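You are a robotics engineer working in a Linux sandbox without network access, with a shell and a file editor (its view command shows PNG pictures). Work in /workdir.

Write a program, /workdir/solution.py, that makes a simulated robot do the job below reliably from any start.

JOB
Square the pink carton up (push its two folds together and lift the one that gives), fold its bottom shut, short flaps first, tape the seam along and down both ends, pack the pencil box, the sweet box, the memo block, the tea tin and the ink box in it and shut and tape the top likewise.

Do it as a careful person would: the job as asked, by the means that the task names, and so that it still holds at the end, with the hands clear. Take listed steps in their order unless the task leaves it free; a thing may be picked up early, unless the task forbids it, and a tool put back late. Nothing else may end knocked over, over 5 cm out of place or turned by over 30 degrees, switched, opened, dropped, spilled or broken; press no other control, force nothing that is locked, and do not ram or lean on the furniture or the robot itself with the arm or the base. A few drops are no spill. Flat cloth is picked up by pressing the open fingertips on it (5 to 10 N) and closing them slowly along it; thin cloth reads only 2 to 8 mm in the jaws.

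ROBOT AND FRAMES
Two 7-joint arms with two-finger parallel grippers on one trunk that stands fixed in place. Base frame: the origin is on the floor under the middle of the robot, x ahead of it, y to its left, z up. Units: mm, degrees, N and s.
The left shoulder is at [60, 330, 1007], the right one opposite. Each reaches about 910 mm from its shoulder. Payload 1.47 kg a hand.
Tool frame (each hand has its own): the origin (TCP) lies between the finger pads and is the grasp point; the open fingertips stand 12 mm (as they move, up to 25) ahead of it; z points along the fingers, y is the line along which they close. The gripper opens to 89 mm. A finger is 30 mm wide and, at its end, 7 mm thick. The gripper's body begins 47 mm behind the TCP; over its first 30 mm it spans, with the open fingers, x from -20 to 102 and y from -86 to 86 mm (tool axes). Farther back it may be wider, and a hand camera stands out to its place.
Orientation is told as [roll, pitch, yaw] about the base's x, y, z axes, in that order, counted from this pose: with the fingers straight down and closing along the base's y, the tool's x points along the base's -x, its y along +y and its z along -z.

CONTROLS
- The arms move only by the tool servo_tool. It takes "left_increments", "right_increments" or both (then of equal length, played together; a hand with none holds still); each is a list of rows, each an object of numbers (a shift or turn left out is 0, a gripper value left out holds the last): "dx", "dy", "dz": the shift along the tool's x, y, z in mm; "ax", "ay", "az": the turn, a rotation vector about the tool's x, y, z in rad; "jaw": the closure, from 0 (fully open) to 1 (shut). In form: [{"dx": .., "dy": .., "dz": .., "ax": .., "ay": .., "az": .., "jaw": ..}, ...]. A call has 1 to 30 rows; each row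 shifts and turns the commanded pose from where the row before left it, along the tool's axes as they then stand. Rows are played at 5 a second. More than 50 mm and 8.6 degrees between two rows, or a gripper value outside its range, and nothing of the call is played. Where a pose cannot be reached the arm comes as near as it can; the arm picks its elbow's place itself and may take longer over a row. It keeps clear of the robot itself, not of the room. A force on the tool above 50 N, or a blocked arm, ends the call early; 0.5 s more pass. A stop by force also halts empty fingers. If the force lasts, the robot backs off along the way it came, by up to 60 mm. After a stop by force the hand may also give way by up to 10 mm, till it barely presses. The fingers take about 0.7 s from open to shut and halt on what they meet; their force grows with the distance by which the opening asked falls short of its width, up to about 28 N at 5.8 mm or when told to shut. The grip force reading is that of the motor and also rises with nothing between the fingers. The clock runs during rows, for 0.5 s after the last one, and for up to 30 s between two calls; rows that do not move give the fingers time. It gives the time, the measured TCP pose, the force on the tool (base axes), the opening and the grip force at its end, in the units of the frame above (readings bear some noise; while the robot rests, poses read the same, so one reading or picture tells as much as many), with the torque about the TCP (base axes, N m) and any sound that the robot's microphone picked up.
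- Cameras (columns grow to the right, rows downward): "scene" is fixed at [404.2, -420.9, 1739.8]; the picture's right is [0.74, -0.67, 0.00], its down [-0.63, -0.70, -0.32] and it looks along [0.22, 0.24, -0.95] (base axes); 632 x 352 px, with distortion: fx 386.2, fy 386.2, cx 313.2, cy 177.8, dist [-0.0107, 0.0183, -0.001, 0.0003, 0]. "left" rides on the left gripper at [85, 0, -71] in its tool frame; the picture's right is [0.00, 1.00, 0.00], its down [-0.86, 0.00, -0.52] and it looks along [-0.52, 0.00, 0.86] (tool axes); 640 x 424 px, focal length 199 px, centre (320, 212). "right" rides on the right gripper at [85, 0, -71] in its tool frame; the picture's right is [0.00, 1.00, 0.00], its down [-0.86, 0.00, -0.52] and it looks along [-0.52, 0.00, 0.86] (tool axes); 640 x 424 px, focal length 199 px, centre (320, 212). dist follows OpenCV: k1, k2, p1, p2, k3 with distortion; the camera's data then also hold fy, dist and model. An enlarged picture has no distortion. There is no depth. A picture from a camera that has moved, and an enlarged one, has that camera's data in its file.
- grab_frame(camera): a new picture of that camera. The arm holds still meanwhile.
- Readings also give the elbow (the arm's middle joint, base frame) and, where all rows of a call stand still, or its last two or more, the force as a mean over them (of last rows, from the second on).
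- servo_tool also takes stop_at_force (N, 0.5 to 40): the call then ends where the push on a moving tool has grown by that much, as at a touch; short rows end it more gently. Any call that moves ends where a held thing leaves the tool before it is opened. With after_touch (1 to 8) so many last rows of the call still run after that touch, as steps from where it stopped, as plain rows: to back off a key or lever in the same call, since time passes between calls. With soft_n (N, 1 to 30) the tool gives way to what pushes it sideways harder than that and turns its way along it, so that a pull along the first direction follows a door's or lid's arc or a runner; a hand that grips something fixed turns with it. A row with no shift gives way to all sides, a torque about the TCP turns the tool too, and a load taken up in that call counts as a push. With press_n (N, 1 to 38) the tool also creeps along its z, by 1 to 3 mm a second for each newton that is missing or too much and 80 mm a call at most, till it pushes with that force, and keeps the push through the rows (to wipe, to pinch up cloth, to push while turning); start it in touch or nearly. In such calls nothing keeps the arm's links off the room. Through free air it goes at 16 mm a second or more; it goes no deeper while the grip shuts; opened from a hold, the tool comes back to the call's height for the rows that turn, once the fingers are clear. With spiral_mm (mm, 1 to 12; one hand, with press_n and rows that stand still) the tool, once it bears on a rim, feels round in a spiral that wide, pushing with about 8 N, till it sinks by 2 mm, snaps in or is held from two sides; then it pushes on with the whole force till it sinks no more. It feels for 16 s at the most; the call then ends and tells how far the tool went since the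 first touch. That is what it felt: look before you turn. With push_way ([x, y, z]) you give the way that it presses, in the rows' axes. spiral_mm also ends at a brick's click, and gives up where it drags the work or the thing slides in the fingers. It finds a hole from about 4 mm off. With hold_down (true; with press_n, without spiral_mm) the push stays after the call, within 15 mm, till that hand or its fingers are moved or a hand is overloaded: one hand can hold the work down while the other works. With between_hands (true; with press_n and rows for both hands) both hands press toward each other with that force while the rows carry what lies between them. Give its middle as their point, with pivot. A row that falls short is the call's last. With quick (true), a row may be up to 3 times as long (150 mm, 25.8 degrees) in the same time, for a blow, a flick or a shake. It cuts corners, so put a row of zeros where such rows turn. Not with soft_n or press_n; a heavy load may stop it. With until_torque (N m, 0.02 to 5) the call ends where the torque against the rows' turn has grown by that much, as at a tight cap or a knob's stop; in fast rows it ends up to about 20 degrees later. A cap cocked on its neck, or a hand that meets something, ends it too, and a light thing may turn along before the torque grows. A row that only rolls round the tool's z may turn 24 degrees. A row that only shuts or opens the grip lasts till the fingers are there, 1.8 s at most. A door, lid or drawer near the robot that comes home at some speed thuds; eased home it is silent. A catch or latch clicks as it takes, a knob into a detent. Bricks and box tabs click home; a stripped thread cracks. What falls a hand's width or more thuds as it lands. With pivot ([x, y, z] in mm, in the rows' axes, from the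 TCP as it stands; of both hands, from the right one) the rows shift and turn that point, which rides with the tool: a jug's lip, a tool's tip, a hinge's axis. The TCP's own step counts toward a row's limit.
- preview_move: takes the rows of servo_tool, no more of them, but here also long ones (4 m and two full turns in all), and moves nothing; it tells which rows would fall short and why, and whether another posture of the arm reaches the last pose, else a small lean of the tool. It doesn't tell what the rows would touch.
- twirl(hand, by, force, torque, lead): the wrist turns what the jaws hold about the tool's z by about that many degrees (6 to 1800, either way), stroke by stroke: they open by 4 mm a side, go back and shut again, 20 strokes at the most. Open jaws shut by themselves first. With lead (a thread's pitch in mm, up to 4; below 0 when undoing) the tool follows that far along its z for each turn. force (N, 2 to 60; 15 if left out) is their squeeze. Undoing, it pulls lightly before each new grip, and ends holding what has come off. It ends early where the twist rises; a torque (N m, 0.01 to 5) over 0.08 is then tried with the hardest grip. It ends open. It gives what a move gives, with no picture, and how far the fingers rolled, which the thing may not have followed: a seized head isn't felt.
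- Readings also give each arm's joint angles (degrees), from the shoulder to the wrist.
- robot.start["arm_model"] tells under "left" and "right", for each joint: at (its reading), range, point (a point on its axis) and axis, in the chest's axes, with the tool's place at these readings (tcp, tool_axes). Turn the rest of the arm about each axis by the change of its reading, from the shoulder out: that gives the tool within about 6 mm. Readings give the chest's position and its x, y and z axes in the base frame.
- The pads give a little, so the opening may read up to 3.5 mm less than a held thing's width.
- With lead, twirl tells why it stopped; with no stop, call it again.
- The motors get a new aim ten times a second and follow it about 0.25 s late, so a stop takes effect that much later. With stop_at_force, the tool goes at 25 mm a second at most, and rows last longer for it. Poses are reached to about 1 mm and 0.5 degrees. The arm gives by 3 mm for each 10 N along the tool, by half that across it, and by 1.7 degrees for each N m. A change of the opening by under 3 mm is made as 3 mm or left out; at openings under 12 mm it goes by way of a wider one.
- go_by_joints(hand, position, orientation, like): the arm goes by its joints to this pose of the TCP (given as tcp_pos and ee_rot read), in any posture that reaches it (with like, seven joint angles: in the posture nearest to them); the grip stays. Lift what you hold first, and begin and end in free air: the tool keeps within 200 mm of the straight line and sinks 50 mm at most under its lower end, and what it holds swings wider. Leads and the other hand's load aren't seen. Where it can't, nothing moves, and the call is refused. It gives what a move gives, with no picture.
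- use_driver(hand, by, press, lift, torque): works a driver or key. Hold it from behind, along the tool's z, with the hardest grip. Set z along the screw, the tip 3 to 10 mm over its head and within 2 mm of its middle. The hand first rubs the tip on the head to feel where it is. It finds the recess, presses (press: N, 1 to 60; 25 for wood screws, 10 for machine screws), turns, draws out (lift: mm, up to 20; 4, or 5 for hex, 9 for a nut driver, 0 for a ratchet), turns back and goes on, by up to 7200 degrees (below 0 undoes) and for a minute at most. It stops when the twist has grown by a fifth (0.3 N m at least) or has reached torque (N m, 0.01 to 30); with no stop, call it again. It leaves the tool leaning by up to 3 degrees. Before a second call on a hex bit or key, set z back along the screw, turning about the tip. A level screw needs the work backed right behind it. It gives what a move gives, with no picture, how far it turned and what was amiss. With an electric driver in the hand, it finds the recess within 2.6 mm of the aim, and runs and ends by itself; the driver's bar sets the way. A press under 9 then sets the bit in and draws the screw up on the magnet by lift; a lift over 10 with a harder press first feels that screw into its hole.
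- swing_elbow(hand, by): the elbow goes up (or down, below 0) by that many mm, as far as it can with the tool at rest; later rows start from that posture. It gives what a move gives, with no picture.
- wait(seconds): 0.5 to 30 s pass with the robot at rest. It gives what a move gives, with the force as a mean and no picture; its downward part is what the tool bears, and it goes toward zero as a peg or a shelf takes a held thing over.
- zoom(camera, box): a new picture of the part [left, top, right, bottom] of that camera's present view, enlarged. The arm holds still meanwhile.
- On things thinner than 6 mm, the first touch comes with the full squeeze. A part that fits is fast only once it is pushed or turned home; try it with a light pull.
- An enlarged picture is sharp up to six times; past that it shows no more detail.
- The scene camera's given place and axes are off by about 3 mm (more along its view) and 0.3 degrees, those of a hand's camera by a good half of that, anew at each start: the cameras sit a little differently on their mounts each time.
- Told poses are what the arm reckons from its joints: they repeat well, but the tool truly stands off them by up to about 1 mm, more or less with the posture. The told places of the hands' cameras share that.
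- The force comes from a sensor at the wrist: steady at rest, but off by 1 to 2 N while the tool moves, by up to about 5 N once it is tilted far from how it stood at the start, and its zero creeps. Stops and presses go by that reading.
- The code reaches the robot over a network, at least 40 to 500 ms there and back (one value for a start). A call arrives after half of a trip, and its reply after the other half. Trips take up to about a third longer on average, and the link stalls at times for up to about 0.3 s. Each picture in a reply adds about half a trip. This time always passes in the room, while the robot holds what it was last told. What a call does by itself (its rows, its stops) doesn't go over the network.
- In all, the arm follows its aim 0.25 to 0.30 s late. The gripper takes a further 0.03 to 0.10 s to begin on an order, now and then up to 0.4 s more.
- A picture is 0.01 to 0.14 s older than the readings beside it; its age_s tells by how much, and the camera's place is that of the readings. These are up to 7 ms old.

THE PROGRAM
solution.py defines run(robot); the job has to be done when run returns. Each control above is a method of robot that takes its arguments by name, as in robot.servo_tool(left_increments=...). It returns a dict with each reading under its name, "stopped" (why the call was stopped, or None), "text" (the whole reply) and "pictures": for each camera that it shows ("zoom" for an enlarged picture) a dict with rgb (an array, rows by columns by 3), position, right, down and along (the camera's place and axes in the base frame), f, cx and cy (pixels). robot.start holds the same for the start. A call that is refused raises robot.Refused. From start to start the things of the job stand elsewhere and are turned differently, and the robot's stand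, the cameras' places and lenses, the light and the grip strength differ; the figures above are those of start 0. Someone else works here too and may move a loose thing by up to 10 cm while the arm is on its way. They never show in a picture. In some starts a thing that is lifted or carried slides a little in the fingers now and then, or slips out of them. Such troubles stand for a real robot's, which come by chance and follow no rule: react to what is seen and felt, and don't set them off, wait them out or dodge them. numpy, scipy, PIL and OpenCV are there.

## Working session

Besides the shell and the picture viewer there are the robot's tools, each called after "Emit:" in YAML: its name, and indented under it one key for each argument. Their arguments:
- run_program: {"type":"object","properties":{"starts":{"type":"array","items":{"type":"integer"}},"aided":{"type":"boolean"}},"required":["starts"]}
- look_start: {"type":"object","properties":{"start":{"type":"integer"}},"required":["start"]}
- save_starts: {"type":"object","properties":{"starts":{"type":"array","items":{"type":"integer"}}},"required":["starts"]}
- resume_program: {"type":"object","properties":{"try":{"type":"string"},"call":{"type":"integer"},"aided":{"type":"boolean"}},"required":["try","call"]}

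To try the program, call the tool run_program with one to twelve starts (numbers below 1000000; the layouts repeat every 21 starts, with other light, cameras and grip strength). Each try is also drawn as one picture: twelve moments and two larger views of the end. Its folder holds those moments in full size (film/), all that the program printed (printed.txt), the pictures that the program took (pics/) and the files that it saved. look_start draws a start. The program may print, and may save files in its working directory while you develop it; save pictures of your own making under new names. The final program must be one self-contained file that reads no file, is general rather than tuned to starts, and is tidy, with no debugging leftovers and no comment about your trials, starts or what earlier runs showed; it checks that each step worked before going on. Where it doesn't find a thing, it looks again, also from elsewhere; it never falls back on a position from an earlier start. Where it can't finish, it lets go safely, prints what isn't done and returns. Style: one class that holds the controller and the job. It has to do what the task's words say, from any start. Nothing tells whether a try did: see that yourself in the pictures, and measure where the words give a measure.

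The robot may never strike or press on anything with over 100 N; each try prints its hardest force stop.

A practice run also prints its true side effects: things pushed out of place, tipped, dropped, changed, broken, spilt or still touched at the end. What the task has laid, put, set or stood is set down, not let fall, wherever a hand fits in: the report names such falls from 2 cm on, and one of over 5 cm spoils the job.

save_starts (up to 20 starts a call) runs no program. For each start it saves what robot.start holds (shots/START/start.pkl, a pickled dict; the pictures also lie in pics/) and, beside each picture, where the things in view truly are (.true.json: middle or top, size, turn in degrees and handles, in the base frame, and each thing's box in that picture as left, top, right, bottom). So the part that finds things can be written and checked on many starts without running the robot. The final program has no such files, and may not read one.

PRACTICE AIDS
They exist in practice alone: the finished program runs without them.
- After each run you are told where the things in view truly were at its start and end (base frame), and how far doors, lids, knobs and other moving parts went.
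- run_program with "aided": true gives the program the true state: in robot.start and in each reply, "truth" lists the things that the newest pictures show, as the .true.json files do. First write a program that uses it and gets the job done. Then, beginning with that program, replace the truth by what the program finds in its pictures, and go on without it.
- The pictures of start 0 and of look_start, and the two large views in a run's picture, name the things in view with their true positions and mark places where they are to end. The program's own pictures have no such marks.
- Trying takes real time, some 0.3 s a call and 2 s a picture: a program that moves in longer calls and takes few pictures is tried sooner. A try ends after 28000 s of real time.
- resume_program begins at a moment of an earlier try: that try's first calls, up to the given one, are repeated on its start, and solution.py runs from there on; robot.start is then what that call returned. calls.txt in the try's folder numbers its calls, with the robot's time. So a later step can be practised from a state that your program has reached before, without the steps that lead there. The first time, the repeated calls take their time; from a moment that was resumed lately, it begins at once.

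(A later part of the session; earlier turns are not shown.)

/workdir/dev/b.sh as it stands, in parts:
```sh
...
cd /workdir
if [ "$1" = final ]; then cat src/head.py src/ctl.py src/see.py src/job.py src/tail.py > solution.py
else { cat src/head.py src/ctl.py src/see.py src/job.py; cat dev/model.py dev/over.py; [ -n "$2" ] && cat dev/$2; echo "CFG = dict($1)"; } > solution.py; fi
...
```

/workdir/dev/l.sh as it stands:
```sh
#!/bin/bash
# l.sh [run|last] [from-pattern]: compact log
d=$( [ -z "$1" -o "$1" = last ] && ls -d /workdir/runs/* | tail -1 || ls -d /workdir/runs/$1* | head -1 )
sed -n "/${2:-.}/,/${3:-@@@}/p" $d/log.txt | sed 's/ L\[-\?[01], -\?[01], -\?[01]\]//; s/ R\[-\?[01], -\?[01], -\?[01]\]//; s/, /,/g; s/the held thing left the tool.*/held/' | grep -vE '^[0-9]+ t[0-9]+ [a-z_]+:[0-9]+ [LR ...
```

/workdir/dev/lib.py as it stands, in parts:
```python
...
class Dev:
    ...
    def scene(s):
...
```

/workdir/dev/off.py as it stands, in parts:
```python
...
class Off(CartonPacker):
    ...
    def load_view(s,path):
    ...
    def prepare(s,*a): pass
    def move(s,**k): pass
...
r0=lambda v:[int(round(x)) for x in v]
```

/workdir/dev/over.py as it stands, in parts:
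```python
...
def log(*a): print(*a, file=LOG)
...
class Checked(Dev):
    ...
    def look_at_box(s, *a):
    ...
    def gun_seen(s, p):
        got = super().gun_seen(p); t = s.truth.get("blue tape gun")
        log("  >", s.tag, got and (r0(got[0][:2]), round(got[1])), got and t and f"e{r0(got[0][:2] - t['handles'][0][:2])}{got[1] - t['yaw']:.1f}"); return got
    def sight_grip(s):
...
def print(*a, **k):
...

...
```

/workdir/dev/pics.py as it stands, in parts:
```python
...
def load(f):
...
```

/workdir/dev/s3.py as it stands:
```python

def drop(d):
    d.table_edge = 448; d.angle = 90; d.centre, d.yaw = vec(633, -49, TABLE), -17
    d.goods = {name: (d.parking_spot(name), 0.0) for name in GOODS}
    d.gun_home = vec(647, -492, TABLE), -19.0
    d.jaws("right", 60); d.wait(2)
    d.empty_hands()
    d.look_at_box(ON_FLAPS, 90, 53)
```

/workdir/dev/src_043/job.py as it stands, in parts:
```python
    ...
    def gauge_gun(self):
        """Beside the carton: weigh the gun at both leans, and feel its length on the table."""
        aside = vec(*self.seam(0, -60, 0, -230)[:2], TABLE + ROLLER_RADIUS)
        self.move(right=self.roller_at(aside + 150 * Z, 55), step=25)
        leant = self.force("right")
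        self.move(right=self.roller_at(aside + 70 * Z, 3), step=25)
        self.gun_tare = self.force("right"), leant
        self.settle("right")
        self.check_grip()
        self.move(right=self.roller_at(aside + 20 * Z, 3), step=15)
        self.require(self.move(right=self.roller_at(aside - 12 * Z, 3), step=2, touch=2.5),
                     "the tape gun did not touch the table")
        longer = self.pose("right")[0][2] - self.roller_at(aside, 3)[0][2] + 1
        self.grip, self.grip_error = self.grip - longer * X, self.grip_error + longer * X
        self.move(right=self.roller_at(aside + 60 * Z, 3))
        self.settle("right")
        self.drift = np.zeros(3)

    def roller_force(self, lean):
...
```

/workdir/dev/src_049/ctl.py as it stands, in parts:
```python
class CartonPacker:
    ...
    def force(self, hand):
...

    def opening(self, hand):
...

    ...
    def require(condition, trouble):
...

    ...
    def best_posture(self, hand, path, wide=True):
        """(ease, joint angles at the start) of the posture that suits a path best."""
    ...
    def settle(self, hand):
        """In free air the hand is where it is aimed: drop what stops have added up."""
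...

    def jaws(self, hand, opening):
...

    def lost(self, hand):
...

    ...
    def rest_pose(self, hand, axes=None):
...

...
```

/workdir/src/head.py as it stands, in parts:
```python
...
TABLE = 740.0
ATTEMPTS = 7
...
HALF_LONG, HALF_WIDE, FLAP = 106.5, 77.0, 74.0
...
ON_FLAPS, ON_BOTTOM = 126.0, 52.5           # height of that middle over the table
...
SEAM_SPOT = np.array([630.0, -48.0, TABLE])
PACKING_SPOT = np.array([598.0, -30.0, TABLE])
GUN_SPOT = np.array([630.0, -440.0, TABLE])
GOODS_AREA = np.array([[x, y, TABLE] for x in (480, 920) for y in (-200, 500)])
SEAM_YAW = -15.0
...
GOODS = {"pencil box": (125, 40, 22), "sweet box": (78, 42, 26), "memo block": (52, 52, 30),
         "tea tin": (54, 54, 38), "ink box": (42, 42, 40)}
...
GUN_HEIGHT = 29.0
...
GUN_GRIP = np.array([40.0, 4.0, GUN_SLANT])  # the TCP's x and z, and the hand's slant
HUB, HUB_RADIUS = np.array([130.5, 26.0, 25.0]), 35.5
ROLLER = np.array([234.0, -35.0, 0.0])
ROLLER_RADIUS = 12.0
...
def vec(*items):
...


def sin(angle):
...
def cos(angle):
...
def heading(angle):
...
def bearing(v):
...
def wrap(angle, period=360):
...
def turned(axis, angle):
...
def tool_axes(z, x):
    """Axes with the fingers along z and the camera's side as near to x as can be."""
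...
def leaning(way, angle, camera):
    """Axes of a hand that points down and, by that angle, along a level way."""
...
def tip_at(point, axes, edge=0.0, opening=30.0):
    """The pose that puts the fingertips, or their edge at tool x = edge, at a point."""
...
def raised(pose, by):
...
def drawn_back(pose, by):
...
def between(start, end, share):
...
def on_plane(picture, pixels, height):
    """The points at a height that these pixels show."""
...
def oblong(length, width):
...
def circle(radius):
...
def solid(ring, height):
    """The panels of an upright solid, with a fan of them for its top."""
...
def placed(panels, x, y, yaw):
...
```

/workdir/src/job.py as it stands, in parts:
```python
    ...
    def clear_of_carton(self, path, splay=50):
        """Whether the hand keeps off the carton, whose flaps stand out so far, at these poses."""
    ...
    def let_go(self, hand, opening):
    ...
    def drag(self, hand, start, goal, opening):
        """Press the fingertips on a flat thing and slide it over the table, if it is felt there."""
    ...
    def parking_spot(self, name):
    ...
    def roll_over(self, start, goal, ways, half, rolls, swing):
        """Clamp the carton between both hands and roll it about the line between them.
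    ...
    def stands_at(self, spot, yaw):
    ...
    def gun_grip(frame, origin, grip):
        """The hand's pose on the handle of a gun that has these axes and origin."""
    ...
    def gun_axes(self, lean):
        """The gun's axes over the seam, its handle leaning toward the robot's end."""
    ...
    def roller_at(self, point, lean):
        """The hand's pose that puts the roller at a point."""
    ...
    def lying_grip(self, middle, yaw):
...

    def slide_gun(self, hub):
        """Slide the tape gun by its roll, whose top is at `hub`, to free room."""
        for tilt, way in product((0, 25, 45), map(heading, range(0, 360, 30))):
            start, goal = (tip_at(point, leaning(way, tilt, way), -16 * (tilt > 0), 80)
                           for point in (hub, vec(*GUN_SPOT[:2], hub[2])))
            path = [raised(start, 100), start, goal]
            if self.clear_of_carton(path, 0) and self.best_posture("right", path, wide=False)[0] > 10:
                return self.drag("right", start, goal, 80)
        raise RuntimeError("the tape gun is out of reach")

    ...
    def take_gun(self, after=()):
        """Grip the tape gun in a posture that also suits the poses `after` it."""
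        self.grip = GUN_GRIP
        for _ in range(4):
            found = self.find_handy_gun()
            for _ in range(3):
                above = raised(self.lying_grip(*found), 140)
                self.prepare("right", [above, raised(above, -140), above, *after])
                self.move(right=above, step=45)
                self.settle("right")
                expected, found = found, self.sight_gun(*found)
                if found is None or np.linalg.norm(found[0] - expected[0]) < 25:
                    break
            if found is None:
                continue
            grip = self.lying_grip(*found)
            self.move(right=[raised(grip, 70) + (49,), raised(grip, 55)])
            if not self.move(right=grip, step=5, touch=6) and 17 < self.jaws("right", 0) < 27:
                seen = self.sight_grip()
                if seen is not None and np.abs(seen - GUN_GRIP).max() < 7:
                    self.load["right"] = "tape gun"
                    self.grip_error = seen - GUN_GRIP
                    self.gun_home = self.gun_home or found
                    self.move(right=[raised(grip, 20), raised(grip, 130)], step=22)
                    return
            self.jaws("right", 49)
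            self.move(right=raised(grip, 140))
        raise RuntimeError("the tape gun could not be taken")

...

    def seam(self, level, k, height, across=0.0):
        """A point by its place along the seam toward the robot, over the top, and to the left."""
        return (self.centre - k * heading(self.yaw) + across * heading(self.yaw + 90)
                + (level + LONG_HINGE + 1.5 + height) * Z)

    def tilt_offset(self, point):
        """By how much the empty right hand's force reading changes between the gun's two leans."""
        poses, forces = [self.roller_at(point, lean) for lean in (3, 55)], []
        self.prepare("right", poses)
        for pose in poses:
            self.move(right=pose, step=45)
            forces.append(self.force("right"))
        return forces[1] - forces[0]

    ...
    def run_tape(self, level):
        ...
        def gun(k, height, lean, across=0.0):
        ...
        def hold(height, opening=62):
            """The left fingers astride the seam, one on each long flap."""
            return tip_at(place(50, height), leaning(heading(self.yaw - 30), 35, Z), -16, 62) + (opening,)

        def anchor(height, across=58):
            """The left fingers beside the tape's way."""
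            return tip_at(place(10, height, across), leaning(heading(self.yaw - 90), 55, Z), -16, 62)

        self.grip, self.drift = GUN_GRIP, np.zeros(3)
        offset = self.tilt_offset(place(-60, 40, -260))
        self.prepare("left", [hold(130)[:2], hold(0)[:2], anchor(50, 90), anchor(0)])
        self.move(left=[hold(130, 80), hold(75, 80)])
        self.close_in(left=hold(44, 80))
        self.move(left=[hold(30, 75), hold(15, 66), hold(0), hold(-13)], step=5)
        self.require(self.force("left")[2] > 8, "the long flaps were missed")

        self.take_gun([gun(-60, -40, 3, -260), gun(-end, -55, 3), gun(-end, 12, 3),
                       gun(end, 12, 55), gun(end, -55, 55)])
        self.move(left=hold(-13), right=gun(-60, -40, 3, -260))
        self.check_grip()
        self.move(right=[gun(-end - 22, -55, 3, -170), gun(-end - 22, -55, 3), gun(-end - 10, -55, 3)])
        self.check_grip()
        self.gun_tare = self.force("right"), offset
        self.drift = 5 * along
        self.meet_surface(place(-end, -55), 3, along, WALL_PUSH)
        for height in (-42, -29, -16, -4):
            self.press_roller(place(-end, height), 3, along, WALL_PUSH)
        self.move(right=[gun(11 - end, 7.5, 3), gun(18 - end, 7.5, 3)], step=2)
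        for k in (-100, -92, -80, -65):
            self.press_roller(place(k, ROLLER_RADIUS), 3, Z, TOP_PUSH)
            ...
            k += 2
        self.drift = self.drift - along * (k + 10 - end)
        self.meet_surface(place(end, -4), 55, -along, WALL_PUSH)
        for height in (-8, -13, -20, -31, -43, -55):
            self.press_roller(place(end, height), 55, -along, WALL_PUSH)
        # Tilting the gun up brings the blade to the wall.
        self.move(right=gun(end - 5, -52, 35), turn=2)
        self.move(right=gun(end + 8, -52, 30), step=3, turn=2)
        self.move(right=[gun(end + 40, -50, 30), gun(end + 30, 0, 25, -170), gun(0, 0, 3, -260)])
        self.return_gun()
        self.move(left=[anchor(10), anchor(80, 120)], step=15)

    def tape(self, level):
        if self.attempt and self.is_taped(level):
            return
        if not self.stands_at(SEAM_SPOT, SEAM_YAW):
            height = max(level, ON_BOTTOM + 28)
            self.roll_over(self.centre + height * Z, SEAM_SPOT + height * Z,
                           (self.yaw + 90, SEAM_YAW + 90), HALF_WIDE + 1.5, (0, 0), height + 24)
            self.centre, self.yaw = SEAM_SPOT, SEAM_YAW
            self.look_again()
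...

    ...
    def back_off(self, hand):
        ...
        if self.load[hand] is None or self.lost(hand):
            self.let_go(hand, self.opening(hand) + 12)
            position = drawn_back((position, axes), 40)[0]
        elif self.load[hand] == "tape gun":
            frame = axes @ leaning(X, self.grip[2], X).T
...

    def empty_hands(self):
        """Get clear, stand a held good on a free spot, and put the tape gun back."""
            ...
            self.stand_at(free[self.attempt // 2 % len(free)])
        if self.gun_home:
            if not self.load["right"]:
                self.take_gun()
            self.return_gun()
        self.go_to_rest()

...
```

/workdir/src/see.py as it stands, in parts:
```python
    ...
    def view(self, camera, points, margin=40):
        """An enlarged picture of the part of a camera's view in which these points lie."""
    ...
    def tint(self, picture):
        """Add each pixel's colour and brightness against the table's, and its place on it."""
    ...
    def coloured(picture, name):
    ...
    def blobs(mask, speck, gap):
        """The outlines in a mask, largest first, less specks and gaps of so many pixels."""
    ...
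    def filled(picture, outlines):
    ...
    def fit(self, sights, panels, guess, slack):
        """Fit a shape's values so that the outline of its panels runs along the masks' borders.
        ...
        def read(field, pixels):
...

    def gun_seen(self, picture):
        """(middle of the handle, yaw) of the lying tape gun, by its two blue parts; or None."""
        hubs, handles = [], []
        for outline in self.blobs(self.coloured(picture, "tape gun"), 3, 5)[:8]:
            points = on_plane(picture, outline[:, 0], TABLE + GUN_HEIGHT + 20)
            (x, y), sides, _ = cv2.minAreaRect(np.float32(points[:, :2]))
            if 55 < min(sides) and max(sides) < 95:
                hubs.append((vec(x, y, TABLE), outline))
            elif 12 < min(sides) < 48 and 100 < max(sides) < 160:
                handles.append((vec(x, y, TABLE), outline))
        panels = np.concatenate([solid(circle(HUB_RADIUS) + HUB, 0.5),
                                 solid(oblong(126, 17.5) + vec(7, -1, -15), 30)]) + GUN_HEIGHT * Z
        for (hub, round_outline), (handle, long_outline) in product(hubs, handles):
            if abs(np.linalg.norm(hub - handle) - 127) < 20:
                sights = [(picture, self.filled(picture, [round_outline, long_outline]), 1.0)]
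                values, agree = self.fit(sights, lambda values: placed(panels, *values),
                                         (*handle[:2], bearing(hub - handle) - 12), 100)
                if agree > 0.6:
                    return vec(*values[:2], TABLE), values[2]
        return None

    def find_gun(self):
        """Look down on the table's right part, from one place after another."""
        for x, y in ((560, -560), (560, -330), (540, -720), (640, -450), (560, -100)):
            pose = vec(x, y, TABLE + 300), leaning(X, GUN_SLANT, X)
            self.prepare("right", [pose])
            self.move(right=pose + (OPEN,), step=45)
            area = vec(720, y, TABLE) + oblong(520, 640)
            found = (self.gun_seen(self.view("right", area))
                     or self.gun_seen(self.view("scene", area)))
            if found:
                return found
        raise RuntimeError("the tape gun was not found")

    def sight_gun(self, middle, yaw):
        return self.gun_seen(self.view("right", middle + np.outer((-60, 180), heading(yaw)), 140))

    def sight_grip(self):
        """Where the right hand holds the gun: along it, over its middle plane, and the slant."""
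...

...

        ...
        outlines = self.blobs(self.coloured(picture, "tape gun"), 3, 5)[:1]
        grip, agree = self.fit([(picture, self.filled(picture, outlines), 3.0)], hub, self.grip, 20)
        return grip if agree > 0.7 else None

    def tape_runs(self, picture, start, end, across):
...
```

```bash
cd /workdir; cp -r src dev/src_053; python3 - <<'E'
import re
def sub(path, old, new):
    s=open(path).read(); assert s.count(old)==1,(path,old[:60],s.count(old)); open(path,'w').write(s.replace(old,new))
def cut(path, start, end, new):
    s=open(path).read(); i=s.index(start); j=s.index(end,i); open(path,'w').write(s[:i]+new+s[j:])

cut('src/see.py','    def gun_seen(self, picture):','    def find_gun(self):','''    def gun_seen(self, picture):
        """The lying tape gun, by its two blue parts; or None.

        Gives the middle of its handle, its yaw, and 1 if its roll lies on top, else -1.
        """
        hubs, handles = [], []
        for outline in self.blobs(self.coloured(picture, "tape gun"), 3, 5)[:8]:
            points = on_plane(picture, outline[:, 0], TABLE + GUN_HEIGHT + 20)
            (x, y), sides, _ = cv2.minAreaRect(np.float32(points[:, :2]))
            if 35 < max(sides) < 95 and not 30 < min(sides) < 55:
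                hubs.append((vec(x, y, TABLE), outline, 1 if min(sides) > 30 else -1))
            elif 12 < min(sides) < 48 and 95 < max(sides) < 160:
                handles.append((vec(x, y, TABLE), outline))
        for (hub, round_outline, side), (handle, long_outline) in product(hubs, handles):
            if side > 0:
                parts = circle(HUB_RADIUS) + HUB, oblong(126, 17.5) + vec(7, -1, -15)
                reach, askew = 127, 12
            else:
                # The side plate hides most of the hub and a part of the handle.
                rim = np.minimum(circle(HUB_RADIUS) + HUB * (1, -1, 1), (np.inf, -43, np.inf))
                parts = rim[rim[:, 1] < -43], oblong(108, 17.5) + vec(-2, 1, -23)
                reach, askew = 142, -21
            if abs(np.linalg.norm(hub - handle) - reach) < 20:
                panels = np.concatenate([solid(parts[0], 0.5), solid(parts[1], 30)]) + GUN_HEIGHT * Z
                sights = [(picture, self.filled(picture, [round_outline, long_outline]), 1.0)]
                values, agree = self.fit(sights, lambda values: placed(panels, *values),
                                         (*handle[:2], bearing(hub - handle) - askew), 100)
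                if agree > 0.6:
                    return vec(*values[:2], TABLE), values[2], side
        return None

''')
sub('src/see.py','''                rim = np.minimum(circle(HUB_RADIUS) + HUB * (1, -1, 1), (np.inf, -43, np.inf))
                parts = rim[rim[:, 1] < -43], oblong(108, 17.5) + vec(-2, 1, -23)
''','''                parts = circle(HUB_RADIUS)[14:23] + HUB * (1, -1, 1), oblong(108, 17.5) + vec(-2, 1, -23)
''')
sub('src/see.py','''        return self.gun_seen(self.view("right", middle + np.outer((-60, 180), heading(yaw)), 140))
''','''        found = self.gun_seen(self.view("right", middle + np.outer((-60, 180), heading(yaw)), 140))
        return found[:2] if found and found[2] > 0 else None
''')
sub('src/see.py','''        grip, agree = self.fit([(picture, self.filled(picture, outlines), 3.0)], hub, self.grip, 20)
        return grip if agree > 0.7 else None
''','''        for droop in (0, 20, -15):
            grip, agree = self.fit([(picture, self.filled(picture, outlines), 3.0)], hub,
                                   self.grip + droop * vec(0, 0.8, 1), 20)
            if agree > 0.7:
                return grip
        return None
''')

cut('src/job.py','    def slide_gun(self, hub):','    def seam(self, level','''    def gun_swing(self, middle, yaw):
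        """The hand's way from the lying gun to the upright one; the heavy head stays low."""
        lying = middle + turned(Z, yaw) @ ROLLER + (GUN_HEIGHT + 20) * Z, turned(Z, yaw)
        upright = GUN_SPOT + 45 * Z, self.gun_axes(3)
        way = [between(lying, upright, share) for share in np.linspace(0, 1, 7)]
        return [self.gun_grip(frame, roller - frame @ ROLLER, self.grip) for roller, frame in way]

    def slide_gun(self, hub):
        """Slide the tape gun by its roll, whose top is at `hub`, to free room."""
        for tilt, way in product((0, 25, 45), map(heading, range(0, 360, 30))):
            start, goal = (tip_at(point, leaning(way, tilt, way), -16 * (tilt > 0), 80)
                           for point in (hub, vec(*GUN_SPOT[:2], hub[2]) - 40 * Y))
            path = [raised(start, 100), start, goal]
            if self.clear_of_carton(path, 0) and self.best_posture("right", path, wide=False)[0] > 10:
                return self.drag("right", start, goal, 80)
        raise RuntimeError("the tape gun is out of reach")

    def hanging_ways(self, middle, yaw, side):
        """Ways to let the gun hang from its handle's end, and to lay it down at home, roll up."""
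        home, home_yaw = self.gun_home
        out, end = heading(home_yaw), middle - 30 * heading(yaw) + GUN_HEIGHT * Z
        foot, least = home + 110 * out, wrap(home_yaw - yaw + 90 * (1 - side))
        for camera, spin in product((1, -1), (least, least - 360 * np.sign(least))):
            axes = tool_axes(-Z, camera * heading(yaw))
            top = end + 100 * heading(yaw) + 275 * Z
            way = [(end, axes), (end + 30 * heading(yaw) + 150 * Z, axes)]
            way += [(top + share * (foot + 304 * Z - top), turned(Z, share * spin) @ axes)
                    for share in np.linspace(0, 1, 5)]
            laid = way[-1][1]
            way += [(foot - 300 * sin(angle) * out + (276 * cos(angle) + 30 * sin(angle) + lift) * Z,
                     turned(np.cross(out, Z), 35 * cos(angle)) @ laid)
                    for angle, lift in ((5, 25), (10, 5), (20, 0), (30, 0), (42, 0), (55, 0))]
            yield way + [(home - 30 * out + (GUN_HEIGHT + 2) * Z, laid)]

    def lay_gun_home(self, middle, yaw, side):
        """Bring the fallen gun home, pivoting in the fingers; False if its handle is not at hand."""
        ways = [[raised(way[0], 100), *way] for way in self.hanging_ways(middle, yaw, side)
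                if self.clear_of_carton(way[:2], 0)]
        ease, way = max(((self.best_posture("right", way, wide=False)[0], way) for way in ways),
                        key=lambda option: option[0], default=(-np.inf, None))
        if ease < 0:
            return False
        self.prepare("right", way)
        self.move(right=[way[0] + (55,), raised(way[1], 35)], step=45)
        if not self.move(right=way[1], step=5, touch=6) and 15 < self.jaws("right", 0) < 30:
            self.move(right=way[2:], step=14, turn=6)
        self.jaws("right", 55)
        self.move(right=raised(self.aim["right"], 100))
        return True

    def find_handy_gun(self):
        """Find the tape gun; if it has fallen, first lay it back where it was taken from."""
        for _ in range(5):
            middle, yaw, side = self.find_gun()
            home, home_yaw = self.gun_home or (middle, yaw)
            if side > 0 and abs(wrap(home_yaw - yaw)) < 20 and np.linalg.norm(middle - home) < 45:
                self.gun_home = None
                return middle, yaw
            self.gun_home = home, home_yaw
            if not self.lay_gun_home(middle, yaw, side):
                self.slide_gun(middle + turned(Z, yaw) @ (HUB * (1, side, 1)) + GUN_HEIGHT * Z)
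        raise RuntimeError("the tape gun does not lie handy")

    def take_gun(self, after):
        """Grip the tape gun, in a posture that also suits the poses `after` it, and stand it up."""
        for _ in range(4):
            found = self.find_handy_gun()
            for _ in range(3):
                above = raised(self.lying_grip(*found), 140)
                self.prepare("right", [above, raised(above, -140), *self.gun_swing(*found), *after])
                self.move(right=above, step=45)
                self.settle("right")
                expected, found = found, self.sight_gun(*found)
                if found is None or np.linalg.norm(found[0] - expected[0]) < 25:
                    break
            if found is None:
                continue
            grip = self.lying_grip(*found)
            self.move(right=[raised(grip, 70) + (49,), raised(grip, 55)])
            if not self.move(right=grip, step=5, touch=6) and 17 < self.jaws("right", 0) < 27:
                seen = self.sight_grip()
                if seen is not None and np.abs(seen - GUN_GRIP).max() < 7:
                    self.load["right"], self.gun_home = "tape gun", found
                    self.grip_error = seen - GUN_GRIP
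                    self.move(right=self.gun_swing(*found), step=22)
                    return
            self.jaws("right", 49)
            self.move(right=raised(grip, 140))
        raise RuntimeError("the tape gun could not be taken")

    def check_grip(self):
        """Follow the gun as it slides in the fingers; it must still be held well."""
        seen = self.sight_grip()
        self.require(seen is not None, "the tape gun is not seen in the hand")
        self.grip = seen - self.grip_error
        self.require((np.abs(self.grip - GUN_GRIP) < (14, 8, 7)).all(), "the tape gun has slid")

    def return_gun(self):
        with suppress(RuntimeError):
            self.check_grip()
        self.move(right=self.gun_swing(*self.gun_home)[::-1], step=25)
        grip = self.lying_grip(*self.gun_home)
        self.move(right=raised(grip, -4), step=3, touch=5)
        self.require(not self.lost("right"), "a held thing slipped out")
        self.let_go("right", 49)
        self.gun_home, self.grip = None, GUN_GRIP
        self.move(right=[raised(grip, 60), raised(grip, 200)])

''')
sub('src/job.py','''    def tilt_offset(self, point):''','''    def seam_corners(self, level):
        """The right hand's poses at the corners of the roller's way."""
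        end = HALF_LONG + 1.5 + ROLLER_RADIUS
        return [self.roller_at(self.seam(level, k, height), lean)
                for k, height, lean in ((-end, -55, 3), (-end, 12, 3), (end, 12, 55), (end, -55, 55))]

    def tilt_offset(self, point):''')
sub('src/job.py','''        self.take_gun([gun(-60, -40, 3, -260), gun(-end, -55, 3), gun(-end, 12, 3),
                       gun(end, 12, 55), gun(end, -55, 55)])
        self.move(left=hold(-13), right=gun(-60, -40, 3, -260))
        self.check_grip()
        self.move(right=[gun(-end - 22, -55, 3, -170), gun(-end - 22, -55, 3), gun(-end - 10, -55, 3)])
''','''        self.take_gun(self.seam_corners(level))
        self.check_grip()
        self.move(left=hold(-13), right=[gun(-end - 22, -55, 3, -170), gun(-end - 22, -55, 3),
                                         gun(-end - 10, -55, 3)])
''')
sub('src/job.py','''gun(end + 30, 0, 25, -170), gun(0, 0, 3, -260)])''','''gun(end + 30, -30, 25, -170), gun(0, -40, 3, -260)])''')
sub('src/job.py','''        self.grip, self.drift = GUN_GRIP, np.zeros(3)
        offset''','''        self.drift = np.zeros(3)
        offset''')
sub('src/job.py','''        if not self.stands_at(SEAM_SPOT, SEAM_YAW):
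            height = max(level, ON_BOTTOM + 28)
            self.roll_over(self.centre + height * Z, SEAM_SPOT + height * Z,
                           (self.yaw + 90, SEAM_YAW + 90), HALF_WIDE + 1.5, (0, 0), height + 24)
''','''        self.grip = GUN_GRIP
        if (not self.stands_at(SEAM_SPOT, SEAM_YAW)
                or self.best_posture("right", self.seam_corners(level))[0] < -20):
            height = max(level, ON_BOTTOM + 28)
            self.roll_over(self.centre + height * Z, SEAM_SPOT + height * Z,
                           (self.yaw + 90, SEAM_YAW + 90), HALF_WIDE + 1.5, (-40, -40), height + 24)
''')
sub('src/job.py','''            self.let_go(hand, self.opening(hand) + 12)
            position = drawn_back((position, axes), 40)[0]
''','''            position = position + 45 * (Z if self.force(hand)[2] > 3 else -axes[:, 2])
            self.let_go(hand, self.opening(hand) + 12)
''')
sub('src/job.py','''        if self.gun_home:
            if not self.load["right"]:
                self.take_gun()
            self.return_gun()
''','''        if self.load["right"]:
            self.return_gun()
        elif self.gun_home and self.attempt < ATTEMPTS - 2:
            self.find_handy_gun()
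''')
sub('src/head.py','GUN_SPOT = np.array([630.0, -440.0, TABLE])','GUN_SPOT = np.array([625.0, -400.0, TABLE])')
E
cat > dev/t_flip.py <<'E'
exec(open('/workdir/dev/off.py').read())
from multiprocessing import Pool
def one(f):
    o=Off(); d=o.load_view(f); o.table_edge=d['edge']
    got=o.gun_seen(o.tint(d['pic'])); t=d['truth'].get('blue tape gun')
    if not t: return f,got and got[2],None
    if not got: return f,None,t['tilt']
    return f,got[2],t['tilt'],r0(got[0][:2]-t['handles'][0][:2]),round(wrap(got[1]-t['yaw']))
fs=sorted(glob.glob('runs/053_start44/v06*find_gun*.png')+glob.glob('runs/053_start22/v12*find_gun*.png'))
fs+=sorted(glob.glob('runs/05[12]*/v*find_gun*.png'))+sorted(glob.glob('runs/053*/v*sight_gun*.png'))[::3]
with Pool(2) as p:
    for r in p.map(one,fs): print(r[0][5:-4],*r[1:])
E
python3 dev/t_flip.py
```

```text
053_start22/v122_find_gun_r -1 176 [-1, -1] 1
053_start22/v123_find_gun_s -1 176 [-2, -1] 1
053_start22/v124_find_gun_r -1 176 [-1, -1] 0
053_start22/v125_find_gun_s None 176
053_start22/v126_find_gun_r -1 176 [-2, -1] 1
053_start22/v127_find_gun_s -1 176 [-1, -2] 1
053_start22/v128_find_gun_r None 176
053_start22/v129_find_gun_s None 176
053_start44/v060_find_gun_r -1 174 [1, 0] 0
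053_start44/v061_find_gun_s -1 176 [-7, 5] 0
053_start44/v062_find_gun_r -1 176 [1, -1] 0
053_start44/v063_find_gun_s None 175
053_start44/v064_find_gun_r -1 174 [1, 2] 0
053_start44/v065_find_gun_s -1 176 [-6, 2] 0
053_start44/v066_find_gun_r -1 174 [-1, 0] 0
053_start44/v067_find_gun_s -1 176 [-6, 6] 0
053_start44/v068_find_gun_r None 176
053_start44/v069_find_gun_s None 176
051_start38/v001_find_gun_r None 0
051_start38/v002_find_gun_s 1 0 [-3, -2] 0
051_start38/v003_find_gun_r 1 0 [-1, 0] 0
051_start38/v004_find_gun_r 1 0 [0, 0] 0
051_start38/v005_find_gun_r 1 0 [0, 0] 0
051_start38/v006_find_gun_r 1 0 [-1, 1] 0
051_start38/v007_find_gun_r 1 0 [0, 1] 0
051_start38/v008_find_gun_r 1 0 [0, 1] 0
051_start38/v009_find_gun_r 1 0 [0, 0] 0
051_start38/v010_find_gun_r 1 0 [0, 1] 0
052_start38/v001_find_gun_r None 0
052_start38/v002_find_gun_s 1 0 [-3, -2] 0
052_start38/v003_find_gun_r 1 0 [-1, 0] 0
052_start38/v004_find_gun_r 1 0 [0, 1] 0
052_start38/v005_find_gun_r None 0
052_start38/v006_find_gun_s 1 0 [-4, -1] 1
052_start38/v014_find_gun_r 1 0 [-2, 2] 0
053_start0/v047_sight_gun_r 1 0 [0, 1] 0
053_start0/v134_sight_gun_r 1 0 [-1, 0] 0
053_start22/v049_sight_gun_r 1 0 [-1, 0] 0
053_start44/v048_sight_gun_r 1 0 [1, 2] 0
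053_start44/v057_sight_gun_r 1 0 [1, 3] 0
```

```bash
cd /workdir; cat > dev/t_swing.py <<'E'
exec(open('/workdir/dev/off.py').read())
from multiprocessing import Pool
hull=np.concatenate([circle(54)+vec(130.5,26,z) for z in (-29,29)]+[circle(12)+vec(234,-35,z) for z in (-29,29)]+[[vec(-56,0,0)]])
def one(n):
    T={t['name']:t for t in json.load(open(glob.glob(f'/workdir/shots/{n}/pics/*scene.true.json')[0]))} if 0 else None
    f=glob.glob(f'/workdir/shots/{n}/**/*scene*.true.json',recursive=True)[0]; T=json.load(open(f)); T=T if isinstance(T,list) else T['things']
    T={t['name']:t for t in T}; g=T['blue tape gun']; leaf=[t for k,t in T.items() if 'leaflet' in k or 'instr' in k]
    o=Off(n); o.centre,o.yaw=vec(634,-44,TABLE),-18
    home=vec(*g['handles'][0][:2],TABLE),g['yaw']; sw=o.gun_swing(*home)
    low=1e9; pts=[]
    for a,b in zip(sw,sw[1:]):
        for s in (0,.5):
            p,R=between(a,b,s); G=R@leaning(X,42,X).T; P=p+(hull-vec(40,0,4))@G.T; low=min(low,P[:,2].min()-TABLE); pts.append(P)
    P=np.concatenate(pts); near=P[P[:,1]>-470]
    above=raised(o.lying_grip(*home),140); r=[]
    for level in (ON_FLAPS,ON_BOTTOM):
        path=[above,raised(above,-140),*sw,*o.seam_corners(level)]
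        r.append(round(o.best_posture('right',[o.rest_pose('right',above[1])]+path)[0]))
    o.gun_home=home; h=[]
    for m,y,s in ((home[0]+vec(-60,-30,0),30,-1),(vec(600,-330,TABLE),-100,1),(vec(700,-300,TABLE),170,-1)):
        h.append(max(round(o.best_posture('right',[raised(w[0],100)]+w,wide=False)[0]) for w in o.hanging_ways(m,y,s)))
    return n,r0(home[0][:2]),home[1],'low',round(low),'maxx',r0(near[:,:2][near[:,0].argmax()]),r,h,leaf and (leaf[0]['centre'],leaf[0]['size'],leaf[0]['yaw'])
with Pool(2) as p:
    for r in p.map(one,range(0,21,2)): print(*r)
E
time python3 dev/t_swing.py
```

```text
multiprocessing.pool.RemoteTraceback: 
"""
Traceback (most recent call last):
  File "/workdir/dev/t_swing.py", line 7, in one
    T={t['name']:t for t in T}; g=T['blue tape gun']; leaf=[t for k,t in T.items() if 'leaflet' in k or 'instr' in k]
                                  ~^^^^^^^^^^^^^^^^^
KeyError: 'blue tape gun'
"""

The above exception was the direct cause of the following exception:

Traceback (most recent call last):
  File "/workdir/dev/t_swing.py", line 24, in <module>
    for r in p.map(one,range(0,21,2)): print(*r)
             ~~~~~^^^^^^^^^^^^^^^^^^^
KeyError: 'blue tape gun'

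real	0m2.956s
user	0m2.915s
sys	0m0.107s
```

```bash
cd /workdir; python3 - <<'E'
s=open('dev/t_swing.py').read()
i=s.index("    T={t['name']:t for t in json"); j=s.index("    o=Off(n)")
s=s[:i]+'''    T={}
    for k in (n,n+21,n+42):
      for f in glob.glob(f'/workdir/shots/{k}/**/*.true.json',recursive=True):
        L=json.load(open(f)); L=L if isinstance(L,list) else L['things']
        T.update({t['name']:t for t in L})
    if 'blue tape gun' not in T: return n,'none'
    g=T['blue tape gun']; leaf=[t for k,t in T.items() if 'leaflet' in k or 'instr' in k]
'''+s[j:]
open('dev/t_swing.py','w').write(s)
E
time python3 dev/t_swing.py
```

```text
0 [632, -627] -5.0 low 17 maxx [777, -457] [14, 7] [-102, -104, -102] []
2 [597, -488] 5.0 low 17 maxx [802, -469] [15, 7] [-102, -102, -102] []
4 none
6 [671, -661] 7.0 low 17 maxx [792, -465] [16, 7] [-102, -104, -107] []
8 [587, -637] 8.0 low 17 maxx [751, -470] [14, 7] [-103, -102, -106] []
10 none
12 [597, -523] 23.0 low 17 maxx [838, -465] [19, 0] [49, 51, 49] []
14 none
16 none
18 [623, -625] 14.0 low 17 maxx [767, -465] [17, 7] [-102, -108, -103] []
20 [579, -547] -13.0 low 16 maxx [758, -466] [15, 1] [-102, -102, -103] []
real	0m4.899s
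user	0m7.815s
sys	0m0.095s
```

```bash
cd /workdir; python3 - <<'E'
def sub(path, old, new):
    s=open(path).read(); assert s.count(old)==1,(path,old[:60],s.count(old)); open(path,'w').write(s.replace(old,new))
sub('src/job.py','''        foot, least = home + 110 * out, wrap(home_yaw - yaw + 90 * (1 - side))
''','''        foot, least = vec(690, home[1] / 2 - 230, TABLE), wrap(home_yaw - yaw + 90 * (1 - side))
''')
sub('src/job.py','''            top = end + 100 * heading(yaw) + 275 * Z
            way = [(end, axes), (end + 30 * heading(yaw) + 150 * Z, axes)]
            way += [(top + share * (foot + 304 * Z - top), turned(Z, share * spin) @ axes)
                    for share in np.linspace(0, 1, 5)]
''','''            way = [(end, axes), (end + 30 * heading(yaw) + 150 * Z, axes)]
            way += [(GUN_SPOT + 304 * Z, turned(Z, share * spin) @ axes) for share in (0, 0.25, 0.5, 0.75, 1)]
''')
E
sed -i 's/range(0,21,2)/(0,2,6,8,12,18,20)/' dev/t_swing.py; time python3 dev/t_swing.py
```

```text
0 [632, -627] -5.0 low 17 maxx [777, -457] [14, 7] [59, 60, 61] []
2 [597, -488] 5.0 low 17 maxx [802, -469] [15, 7] [61, 61, 62] []
6 [671, -661] 7.0 low 17 maxx [792, -465] [16, 7] [62, 63, 64] []
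8 [587, -637] 8.0 low 17 maxx [751, -470] [14, 7] [62, 63, 64] []
12 [597, -523] 23.0 low 17 maxx [838, -465] [19, 0] [63, 63, 64] []
18 [623, -625] 14.0 low 17 maxx [767, -465] [17, 7] [62, 63, 64] []
20 [579, -547] -13.0 low 16 maxx [758, -466] [15, 1] [49, 50, 51] []
real	0m5.588s
user	0m8.353s
sys	0m0.109s
```

```bash
cd /workdir; grep -n -E "STAGE 7|slipped|held|Attempt|v060|v059|v058" runs/053_start44/log.txt | cut -c1-160 | head -20; grep -E "^2(4[0-9]|5[0-9]) " runs/053_start44/log.txt | cut -c1-120; grep -m3 -E "edge" runs/053_start44/log.txt | cut -c1-100; grep sight_gun_r runs/053_start44/log.txt
```

```text
35:  !! Attempt 1 to move the goods aside failed: the tea tin was missed
119:132 t285 square_up:1261 L L[0, 0, 1] R[0, 0, 0] w35/44 STOP row 3 (left hand): the held thing left the tool; the commanded pose is
164:== STAGE 7 tape the bottom after call 187 centre [633, -43] yaw -17
217:  > v058_sight_grip_r [44.3 -2.7 43.7] true handle [-2, 0, -1] centre [-2, -1, -2]
218:242 t515 take_gun:1501 R L[-2, 1, 6] R[1, 1, -1] w63/0 STOP row 6 (right hand): the held thing left the tool; the commanded pose i | heard: thud
221:  !! Attempt 1 to tape the bottom failed: a held thing slipped out
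231:  > v060_find_gun_r None None
245:  !! Attempt 2 to tape the bottom failed: the tape gun was not found
269:  !! Attempt 3 to tape the bottom failed: the tape gun was not found
293:  !! Attempt 4 to tape the bottom failed: the tape gun was not found
319:  !! Attempt 5 to tape the bottom failed: the tape gun was not found
343:  !! Attempt 6 to tape the bottom failed: the tape gun was not found
367:  !! Attempt 7 to tape the bottom failed: the tape gun was not found
240 t512 take_gun:1495 R L[-1, 0, 13] R[0, 0, 4] w64/22
242 t515 take_gun:1501 R L[-2, 1, 6] R[1, 1, -1] w63/0 STOP row 6 (right hand): the held thing left the tool; the comman
247 t518 let_go:1072 L L[0, 0, 5] R[1, 1, -1] w75/0
248 t519 back_off:1747 L L[0, 0, 0] R[1, 1, -1] w75/0
249 t521 back_off:1747 L L[0, 0, 0] R[1, 1, -2] w74/0
250 t523 back_off:1747 L L[0, 0, 0] R[1, 1, -1] w74/0
251 t525 let_go:1072 R L[0, 0, 0] R[1, 1, -1] w74/12
252 t526 back_off:1747 R L[0, 0, 0] R[0, 1, -1] w74/12
253 t528 back_off:1747 R L[0, 0, 0] R[1, 1, -1] w74/12
254 t531 back_off:1747 R L[0, 0, 0] R[1, 1, -2] w74/12
255 t533 find_gun:922 R L[0, 0, 0] R[1, 1, -1] w74/89
258 t536 find_gun:922 R L[0, 0, 0] R[1, 1, -1] w74/89
  > v007_survey_goods_s edge 500.0 pen[841, 182]16 e[-1, -3]2 swe[530, 185]9 e[-1, -1]1 mem[822, 76]
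  > v013_look_down_l edge 500.0 pen[841, 182]16 e[-1, -3]2 swe[551, 456]179 e[0, -1]-1 mem[822, 76]1
  > v048_sight_gun_r ([598, -486], 5) e[1, 2]-0.1
  > v051_sight_gun_r ([598, -482], 5) e[1, 4]-0.2
  > v054_sight_gun_r ([598, -479], 5) e[1, 3]-0.3
  > v057_sight_gun_r ([598, -475], 4) e[1, 3]0.3
```

```bash
cd /workdir; for d in runs/045* runs/049* runs/053*; do grep -B1 -h "sight_grip_r" $d/log.txt | grep -A1 -E "take_gun:[0-9]+ R .*w[0-9]+/2[0-9]$" | grep sight_grip | sed "s/.*sight_grip_r/$(basename $d)/"; done | cut -c1-90 | awk '{print}' | head -60; grep mount runs/053_start44/log.txt
```

```text
045_start0 [41.4  2.5 42.4] true handle [1, 0, 0] centre [1, 0, -1]
045_start0 [42.9  0.5 43.2] true handle [1, 0, -1] centre [0, 0, -1]
045_start12 [41.7  1.6 41.7] true handle [1, 0, 0] centre [1, -1, 0]
045_start12 [42.1  2.1 42.1] true handle [0, 0, -1] centre [0, -1, -1]
045_start12 [42.8  1.8 42.4] true handle [0, 0, -1] centre [0, -1, -1]
045_start13 [43.5  0.3 43.4] true handle [0, 2, 0] centre [-1, 2, -1]
045_start13 [42.2  2.  42. ] true handle [0, 2, -1] centre [0, 1, 0]
045_start13 [40.7  1.4 41.8] true handle [1, 2, -1] centre [0, 1, 0]
045_start16 [42.4  2.2 42.4] true handle [1, 1, 0] centre [1, 0, 0]
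045_start16 [41.5  2.8 41.7] true handle [1, 1, 0] centre [0, 0, 0]
045_start20 [42.5  0.3 42.7] true handle [0, 0, 0] centre [0, -1, 0]
049_start0 [43.9  0.5 43.5] true handle [0, 0, -1] centre [-1, 0, -1]
049_start20 [40.6  2.8 41.9] true handle [2, 0, 0] centre [2, 0, 0]
049_start20 [41.8  1.2 42.1] true handle [0, 0, 1] centre [0, -1, 1]
049_start20 [42.2  1.8 42.6] true handle [0, 0, -1] centre [0, -1, 0]
049_start20 [42.2  4.4 42. ] true handle [0, 0, -1] centre [0, 0, -1]
049_start20 [44.1  1.1 43.4] true handle [-1, -1, -1] centre [-1, 0, -1]
049_start22 [42.7 -0.1 43. ] true handle [2, 0, 0] centre [1, 0, 0]
049_start38 [43.9  0.  43.8] true handle [2, 1, -1] centre [2, 0, -1]
049_start38 [44.3 -0.2 43.6] true handle [2, 0, 0] centre [1, 0, -1]
049_start47 [41.4  6.9 41. ] true handle [-1, 0, -1] centre [-1, 0, -1]
049_start47 [41.2  4.8 41.6] true handle [0, -1, 0] centre [-1, 0, 0]
053_start0 [40.9  2.3 42.1] true handle [2, 0, -1] centre [0, 0, 0]
053_start0 [42.1  3.4 42.3] true handle [0, 0, -1] centre [0, 0, -1]
053_start0 [40.3  4.  41.9] true handle [1, 0, 1] centre [1, 1, 0]
053_start0 [42.2  4.3 42.2] true handle [-1, 1, -2] centre [-1, 0, -2]
053_start14 [41.7  4.  42.4] true handle [2, 0, 0] centre [2, 0, 0]
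053_start14 [41.8  4.5 42.5] true handle [2, 1, -1] centre [2, 0, -1]
053_start22 [42.7  4.3 41.7] true handle [-1, 1, -1] centre [-1, 0, -1]
053_start22 [41.1  2.3 41.6] true handle [1, 1, 0] centre [1, -1, 0]
053_start26 [40.5  6.  41.7] true handle [1, 1, 0] centre [1, 0, -1]
053_start44 [44.8 -4.4 43.6] true handle [-2, 1, 0] centre [-2, -1, 0]
053_start44 [45.4 -3.1 43.5] true handle [-3, 0, 0] centre [-3, 0, -1]
053_start44 [44.  -4.4 43.8] true handle [-1, 0, -1] centre [-1, 0, -1]
053_start44 [44.3 -2.7 43.7] true handle [-2, 0, -1] centre [-2, -1, -2]
053_start9 [41.8  3.3 42.4] true handle [3, 2, -1] centre [3, 1, 0]
053_start9 [42.   3.1 42.7] true handle [4, 0, 0] centre [4, 1, 0]
  mount [ 0.91  0.19 -2.88  0.12  0.14  0.06]
  mount [-0.43 -0.81  1.26  0.03  0.19 -0.11]
```

```bash
cd /workdir; sed -i 's/if seen is not None and np.abs(seen - GUN_GRIP).max() < 7:/if seen is not None and (np.abs(seen - GUN_GRIP) < (10, 14, 7)).all():/' src/job.py
cat >> dev/s3.py <<'E'

def flipped(d):
    d.table_edge = 500; d.angle = 90; d.centre, d.yaw = vec(633, -43, TABLE), -17
    d.mount["left"], d.mount["right"] = vec(0.91, 0.19, -2.88, 0.12, 0.14, 0.06), vec(-0.43, -0.81, 1.26, 0.03, 0.19, -0.11)
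    d.goods = {name: (d.parking_spot(name), 0.0) for name in GOODS}
    d.gun_home = vec(598, -475, TABLE), 4.0
    d.empty_hands()
    d.look_at_box(ON_FLAPS, 90, 53)
E
python3 - <<'E'
s=open('/workdir/dev/over.py').read()
s=s.replace('''log("  >", s.tag, got and (r0(got[0][:2]), round(got[1])), got and t''','''log("  >", s.tag, got and (r0(got[0][:2]), round(got[1]), got[2]), got and t''')
open('/workdir/dev/over.py','w').write(s)
E
dev/b.sh '**{"from":7}, to=7, call=242, setup=flipped' s3.py
```

```text
(no output)
```

Emit:
resume_program:
  try: "053_start44"
  call: 242
  aided: true

```text
start 44: the program ran to its end; ended at 723 s after 119 calls; force stops 0; side effects: none; picture: runs/054_start44/film.png
truly, at the start (base frame, mm): pink carton middle [630.0, -36.0, 742.0], turned -84.0 degrees; pencil box middle [842.0, 185.0, 751.0], turned 14.0 degrees; pink carton inside top [586.0, -41.0, 818.0], turned -84.0 degrees; sweet box middle [531.0, 186.0, 753.0], turned 8.0 degrees; memo block middle [824.0, 79.0, 755.0], turned -78.0 degrees; tea tin middle [704.0, 294.0, 759.0], turned -9.0 degrees; ink box middle [801.0, 277.0, 760.0], turned -114.0 degrees; pink carton back bottom flap middle [558.0, -195.0, 751.0], turned to 0.0 degrees (shut 90.0, open 0.0); pink carton back wall middle [647.0, -185.0, 751.0], turned to 178.0 degrees (shut 90.0, open 0.0); pink carton front bottom flap middle [542.0, -46.0, 742.0], turned to 0.0 degrees (shut 90.0, open 0.0); pink carton left bottom flap middle [543.0, -16.0, 748.0], turned to 0.0 degrees (shut 90.0, open 0.0); pink carton left wall middle [627.0, -6.0, 748.0], turned to 2.0 degrees (shut 90.0, open 0.0); pink carton back top flap middle [735.0, -176.0, 751.0], turned to 0.0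 degrees (shut 90.0, open 0.0); pink carton front top flap middle [719.0, -27.0, 742.0], turned to 0.0 degrees (shut 90.0, open 0.0); pink carton left top flap middle [711.0, 3.0, 748.0], turned to 0.0 degrees (shut 90.0, open 0.0); blue tape gun middle [689.0, -463.0, 769.0], turned 5.0 degrees
truly, at the end (base frame, mm): pink carton middle [610.0, -115.0, 866.0], turned -16.0 degrees; pencil box middle [730.0, 454.0, 751.0], turned 0.0 degrees; pink carton inside top [631.0, -42.0, 911.0], turned -16.0 degrees; sweet box middle [551.0, 457.0, 753.0], turned 0.0 degrees; memo block middle [627.0, 455.0, 755.0], turned -90.0 degrees; tea tin middle [718.0, 370.0, 759.0], turned -82.0 degrees; ink box middle [560.0, 370.0, 760.0], turned -90.0 degrees; pink carton back bottom flap middle [642.0, -4.0, 917.0], turned to 90.3 degrees (shut 90.0, open 0.0); pink carton front bottom flap middle [620.0, -79.0, 917.0], turned to 90.3 degrees (shut 90.0, open 0.0); pink carton back wall middle [652.0, 32.0, 866.0], turned to 89.9 degrees (shut 90.0, open 0.0); pink carton left bottom flap middle [565.0, -22.0, 913.0], turned to 90.1 degrees (shut 90.0, open 0.0); pink carton right bottom flap middle [697.0, -61.0, 908.0], turned to 97.5 degrees (shut 90.0, open 0.0); pink carton left wall middle [528.0, -12.0, 866.0], turned to 90.1 degrees (shut 90.0, open 0.0); pink carton right wall middle [734.0, -71.0, 866.0], turned to 90.1 degrees (shut 90.0, open 0.0); pink carton front top flap middle [610.0, -115.0, 778.0], turned to 0.8 degrees (shut 90.0, open 0.0); pink carton back top flap middle [652.0, 32.0, 778.0], turned to 0.4 degrees (shut 90.0, open 0.0)
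truly, parts that move: pink carton back bottom flap turns from 90 (shut) to 0 (open) degrees: 0 at the start, 0 to 90.3 on the way, 90.3 at the end; pink carton back wall turns from 90 (shut) to 0 (open) degrees: 178 at the start, 45 to 178 on the way, 89.9 at the end; pink carton front bottom flap turns from 90 (shut) to 0 (open) degrees: 0 at the start, 0 to 90.3 on the way, 90.3 at the end; pink carton left bottom flap turns from 90 (shut) to 0 (open) degrees: 0 at the start, 0 to 148 on the way, 90.1 at the end; pink carton left wall turns from 90 (shut) to 0 (open) degrees: 2 at the start, 2 to 135 on the way, 90.1 at the end; pink carton back top flap turns from 90 (shut) to 0 (open) degrees: 0 at the start, -0.1 to 0.7 on the way, 0.4 at the end; pink carton front top flap turns from 90 (shut) to 0 (open) degrees: 0 at the start, 0 to 0.8 on the way, 0.8 at the end; pink carton left top flap turns from 90 (shut) to 0 (open) degrees: 0 at the start, 0 to 0 on the way, -0 at the end
```

```bash
cd /workdir; W=130 dev/l.sh 054 | head -70; grep -E "lay_gun" runs/054_start44/log.txt | cut -c1-100
```

```text
246 t515 let_go:1086 L L[0,0,5] R[0,1,-5] w77/22
247 t516 back_off:1789 L R[0,1,-5] w76/22
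248 t518 back_off:1789 L R[1,1,-5] w76/22
249 t521 back_off:1789 L R[0,1,-6] w76/22
252 t526 back_off:1789 R R[1,1,-2] w76/34
  > v001_find_gun_r ([585,-487],2,1) e[1,3]-0.1
258 t541 watch:811 LR R[0,1,-2] w89/89
  > v004_look_at_box_r [629,-38] -17 [90,64,90,53] e[3,0]-1.1 B[l88 r98 f53 b53] T[l-0 r0 f1 b1]  q0.93
== STAGE 7 tape the bottom after call 261 centre [629,-38] yaw -17
262 t546 go_to_rest:434 l R[0,1,-2] w89/89
263 t547 tilt_offset:1577 R R[0,1,-2] w89/89
264 t550 tilt_offset:1577 R R[1,1,-2] w89/89
265 t556 run_tape:1625 L R[1,1,-2] w80/89
266 t558 close_in:1180 L R[1,1,-2] w80/89
268 t561 run_tape:1627 L L[-1,0,11] R[1,0,-2] w63/89
269 t565 find_gun:931 R L[-1,0,11] R[1,1,-2] w63/89
  > v006_find_gun_r ([585,-487],2,1) e[1,3]-0.1
271 t568 take_gun:1523 R L[-1,0,11] w63/89
  > v007_sight_gun_r ([584,-487],2,1) e[0,3]0.2
273 t570 take_gun:1531 R L[-1,1,11] w63/49
274 t573 take_gun:1532 R L[-1,1,11] w63/49
275 t574 take_gun:1532 R L[-1,1,11] w63/22
  > v008_sight_grip_r [43.8 -2.6 43.2] true handle [-1,-1,-1] centre [-1,-1,0]
277 t580 take_gun:1537 R L[-1,1,11] R[-1,1,-6] w64/22
  > v009_sight_grip_r [46.3 -7.1 47.2] true handle [-1,0,3] centre [-1,0,-2]
279 t584 run_tape:1632 LR L[-1,0,10] R[-1,1,-6] w63/22
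  > v010_sight_grip_r [45.9 -5.7 46.9] true handle [-1,0,2] centre [-1,0,-2]
288 t597 run_tape:1640 R L[-1,0,10] R[2,0,0] w64/22 | heard: rip
293 t604 run_tape:1645 L R[0,1,-4] w62/22 STOP row 3 (left hand): held
294 t608 run_tape:1645 LR R[0,2,4] w62/22
295 t610 run_tape:1646 L L[-2,2,14] R[0,1,3] w63/22
330 t663 run_tape:1658 R L[2,0,13] R[-8,4,-2] w63/22 | heard: snap
331 t664 run_tape:1659 R L[1,1,13] R[-1,1,-6] w63/22
332 t668 run_tape:1660 R L[0,0,13] R[-1,2,-6] w63/22
  > v011_sight_grip_r None true handle [0,2,3] centre [-1,0,-2]
334 t675 return_gun:1553 R L[0,1,13] R[1,1,-6] w63/22
335 t676 return_gun:1553 R L[0,1,13] R[0,1,-5] w63/22
336 t679 return_gun:1555 R L[2,1,1] R[1,1,-4] w62/22 STOP row 8 (right hand): 
337 t680 let_go:1086 R L[2,1,2] w62/49
338 t683 return_gun:1559 R L[2,1,2] w62/49
343 t698 watch:811 LR R[0,1,-2] w89/89
  > v014_look_at_box_r [632,-41] -15 [90,91,90,90] e[1,0]0.7 B[l90 r98 f90 b90] T[l-0 r0 f1 b0]  q0.83
  > v015_is_taped_l tape True
  > v016_is_taped_r tape True
352 t711 prepare:419 r R[-1,2,-2] w89/89
  > v017_is_taped_r tape True
357 t722 watch:811 LR R[-1,1,-2] w89/89
  > 18end front[610,-115,866] yaw-16 tilt90 in[631,-42,911] tube90 B[l90 r98 f90 b90] T[l-0 r0 f1 b0] 
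== END
```

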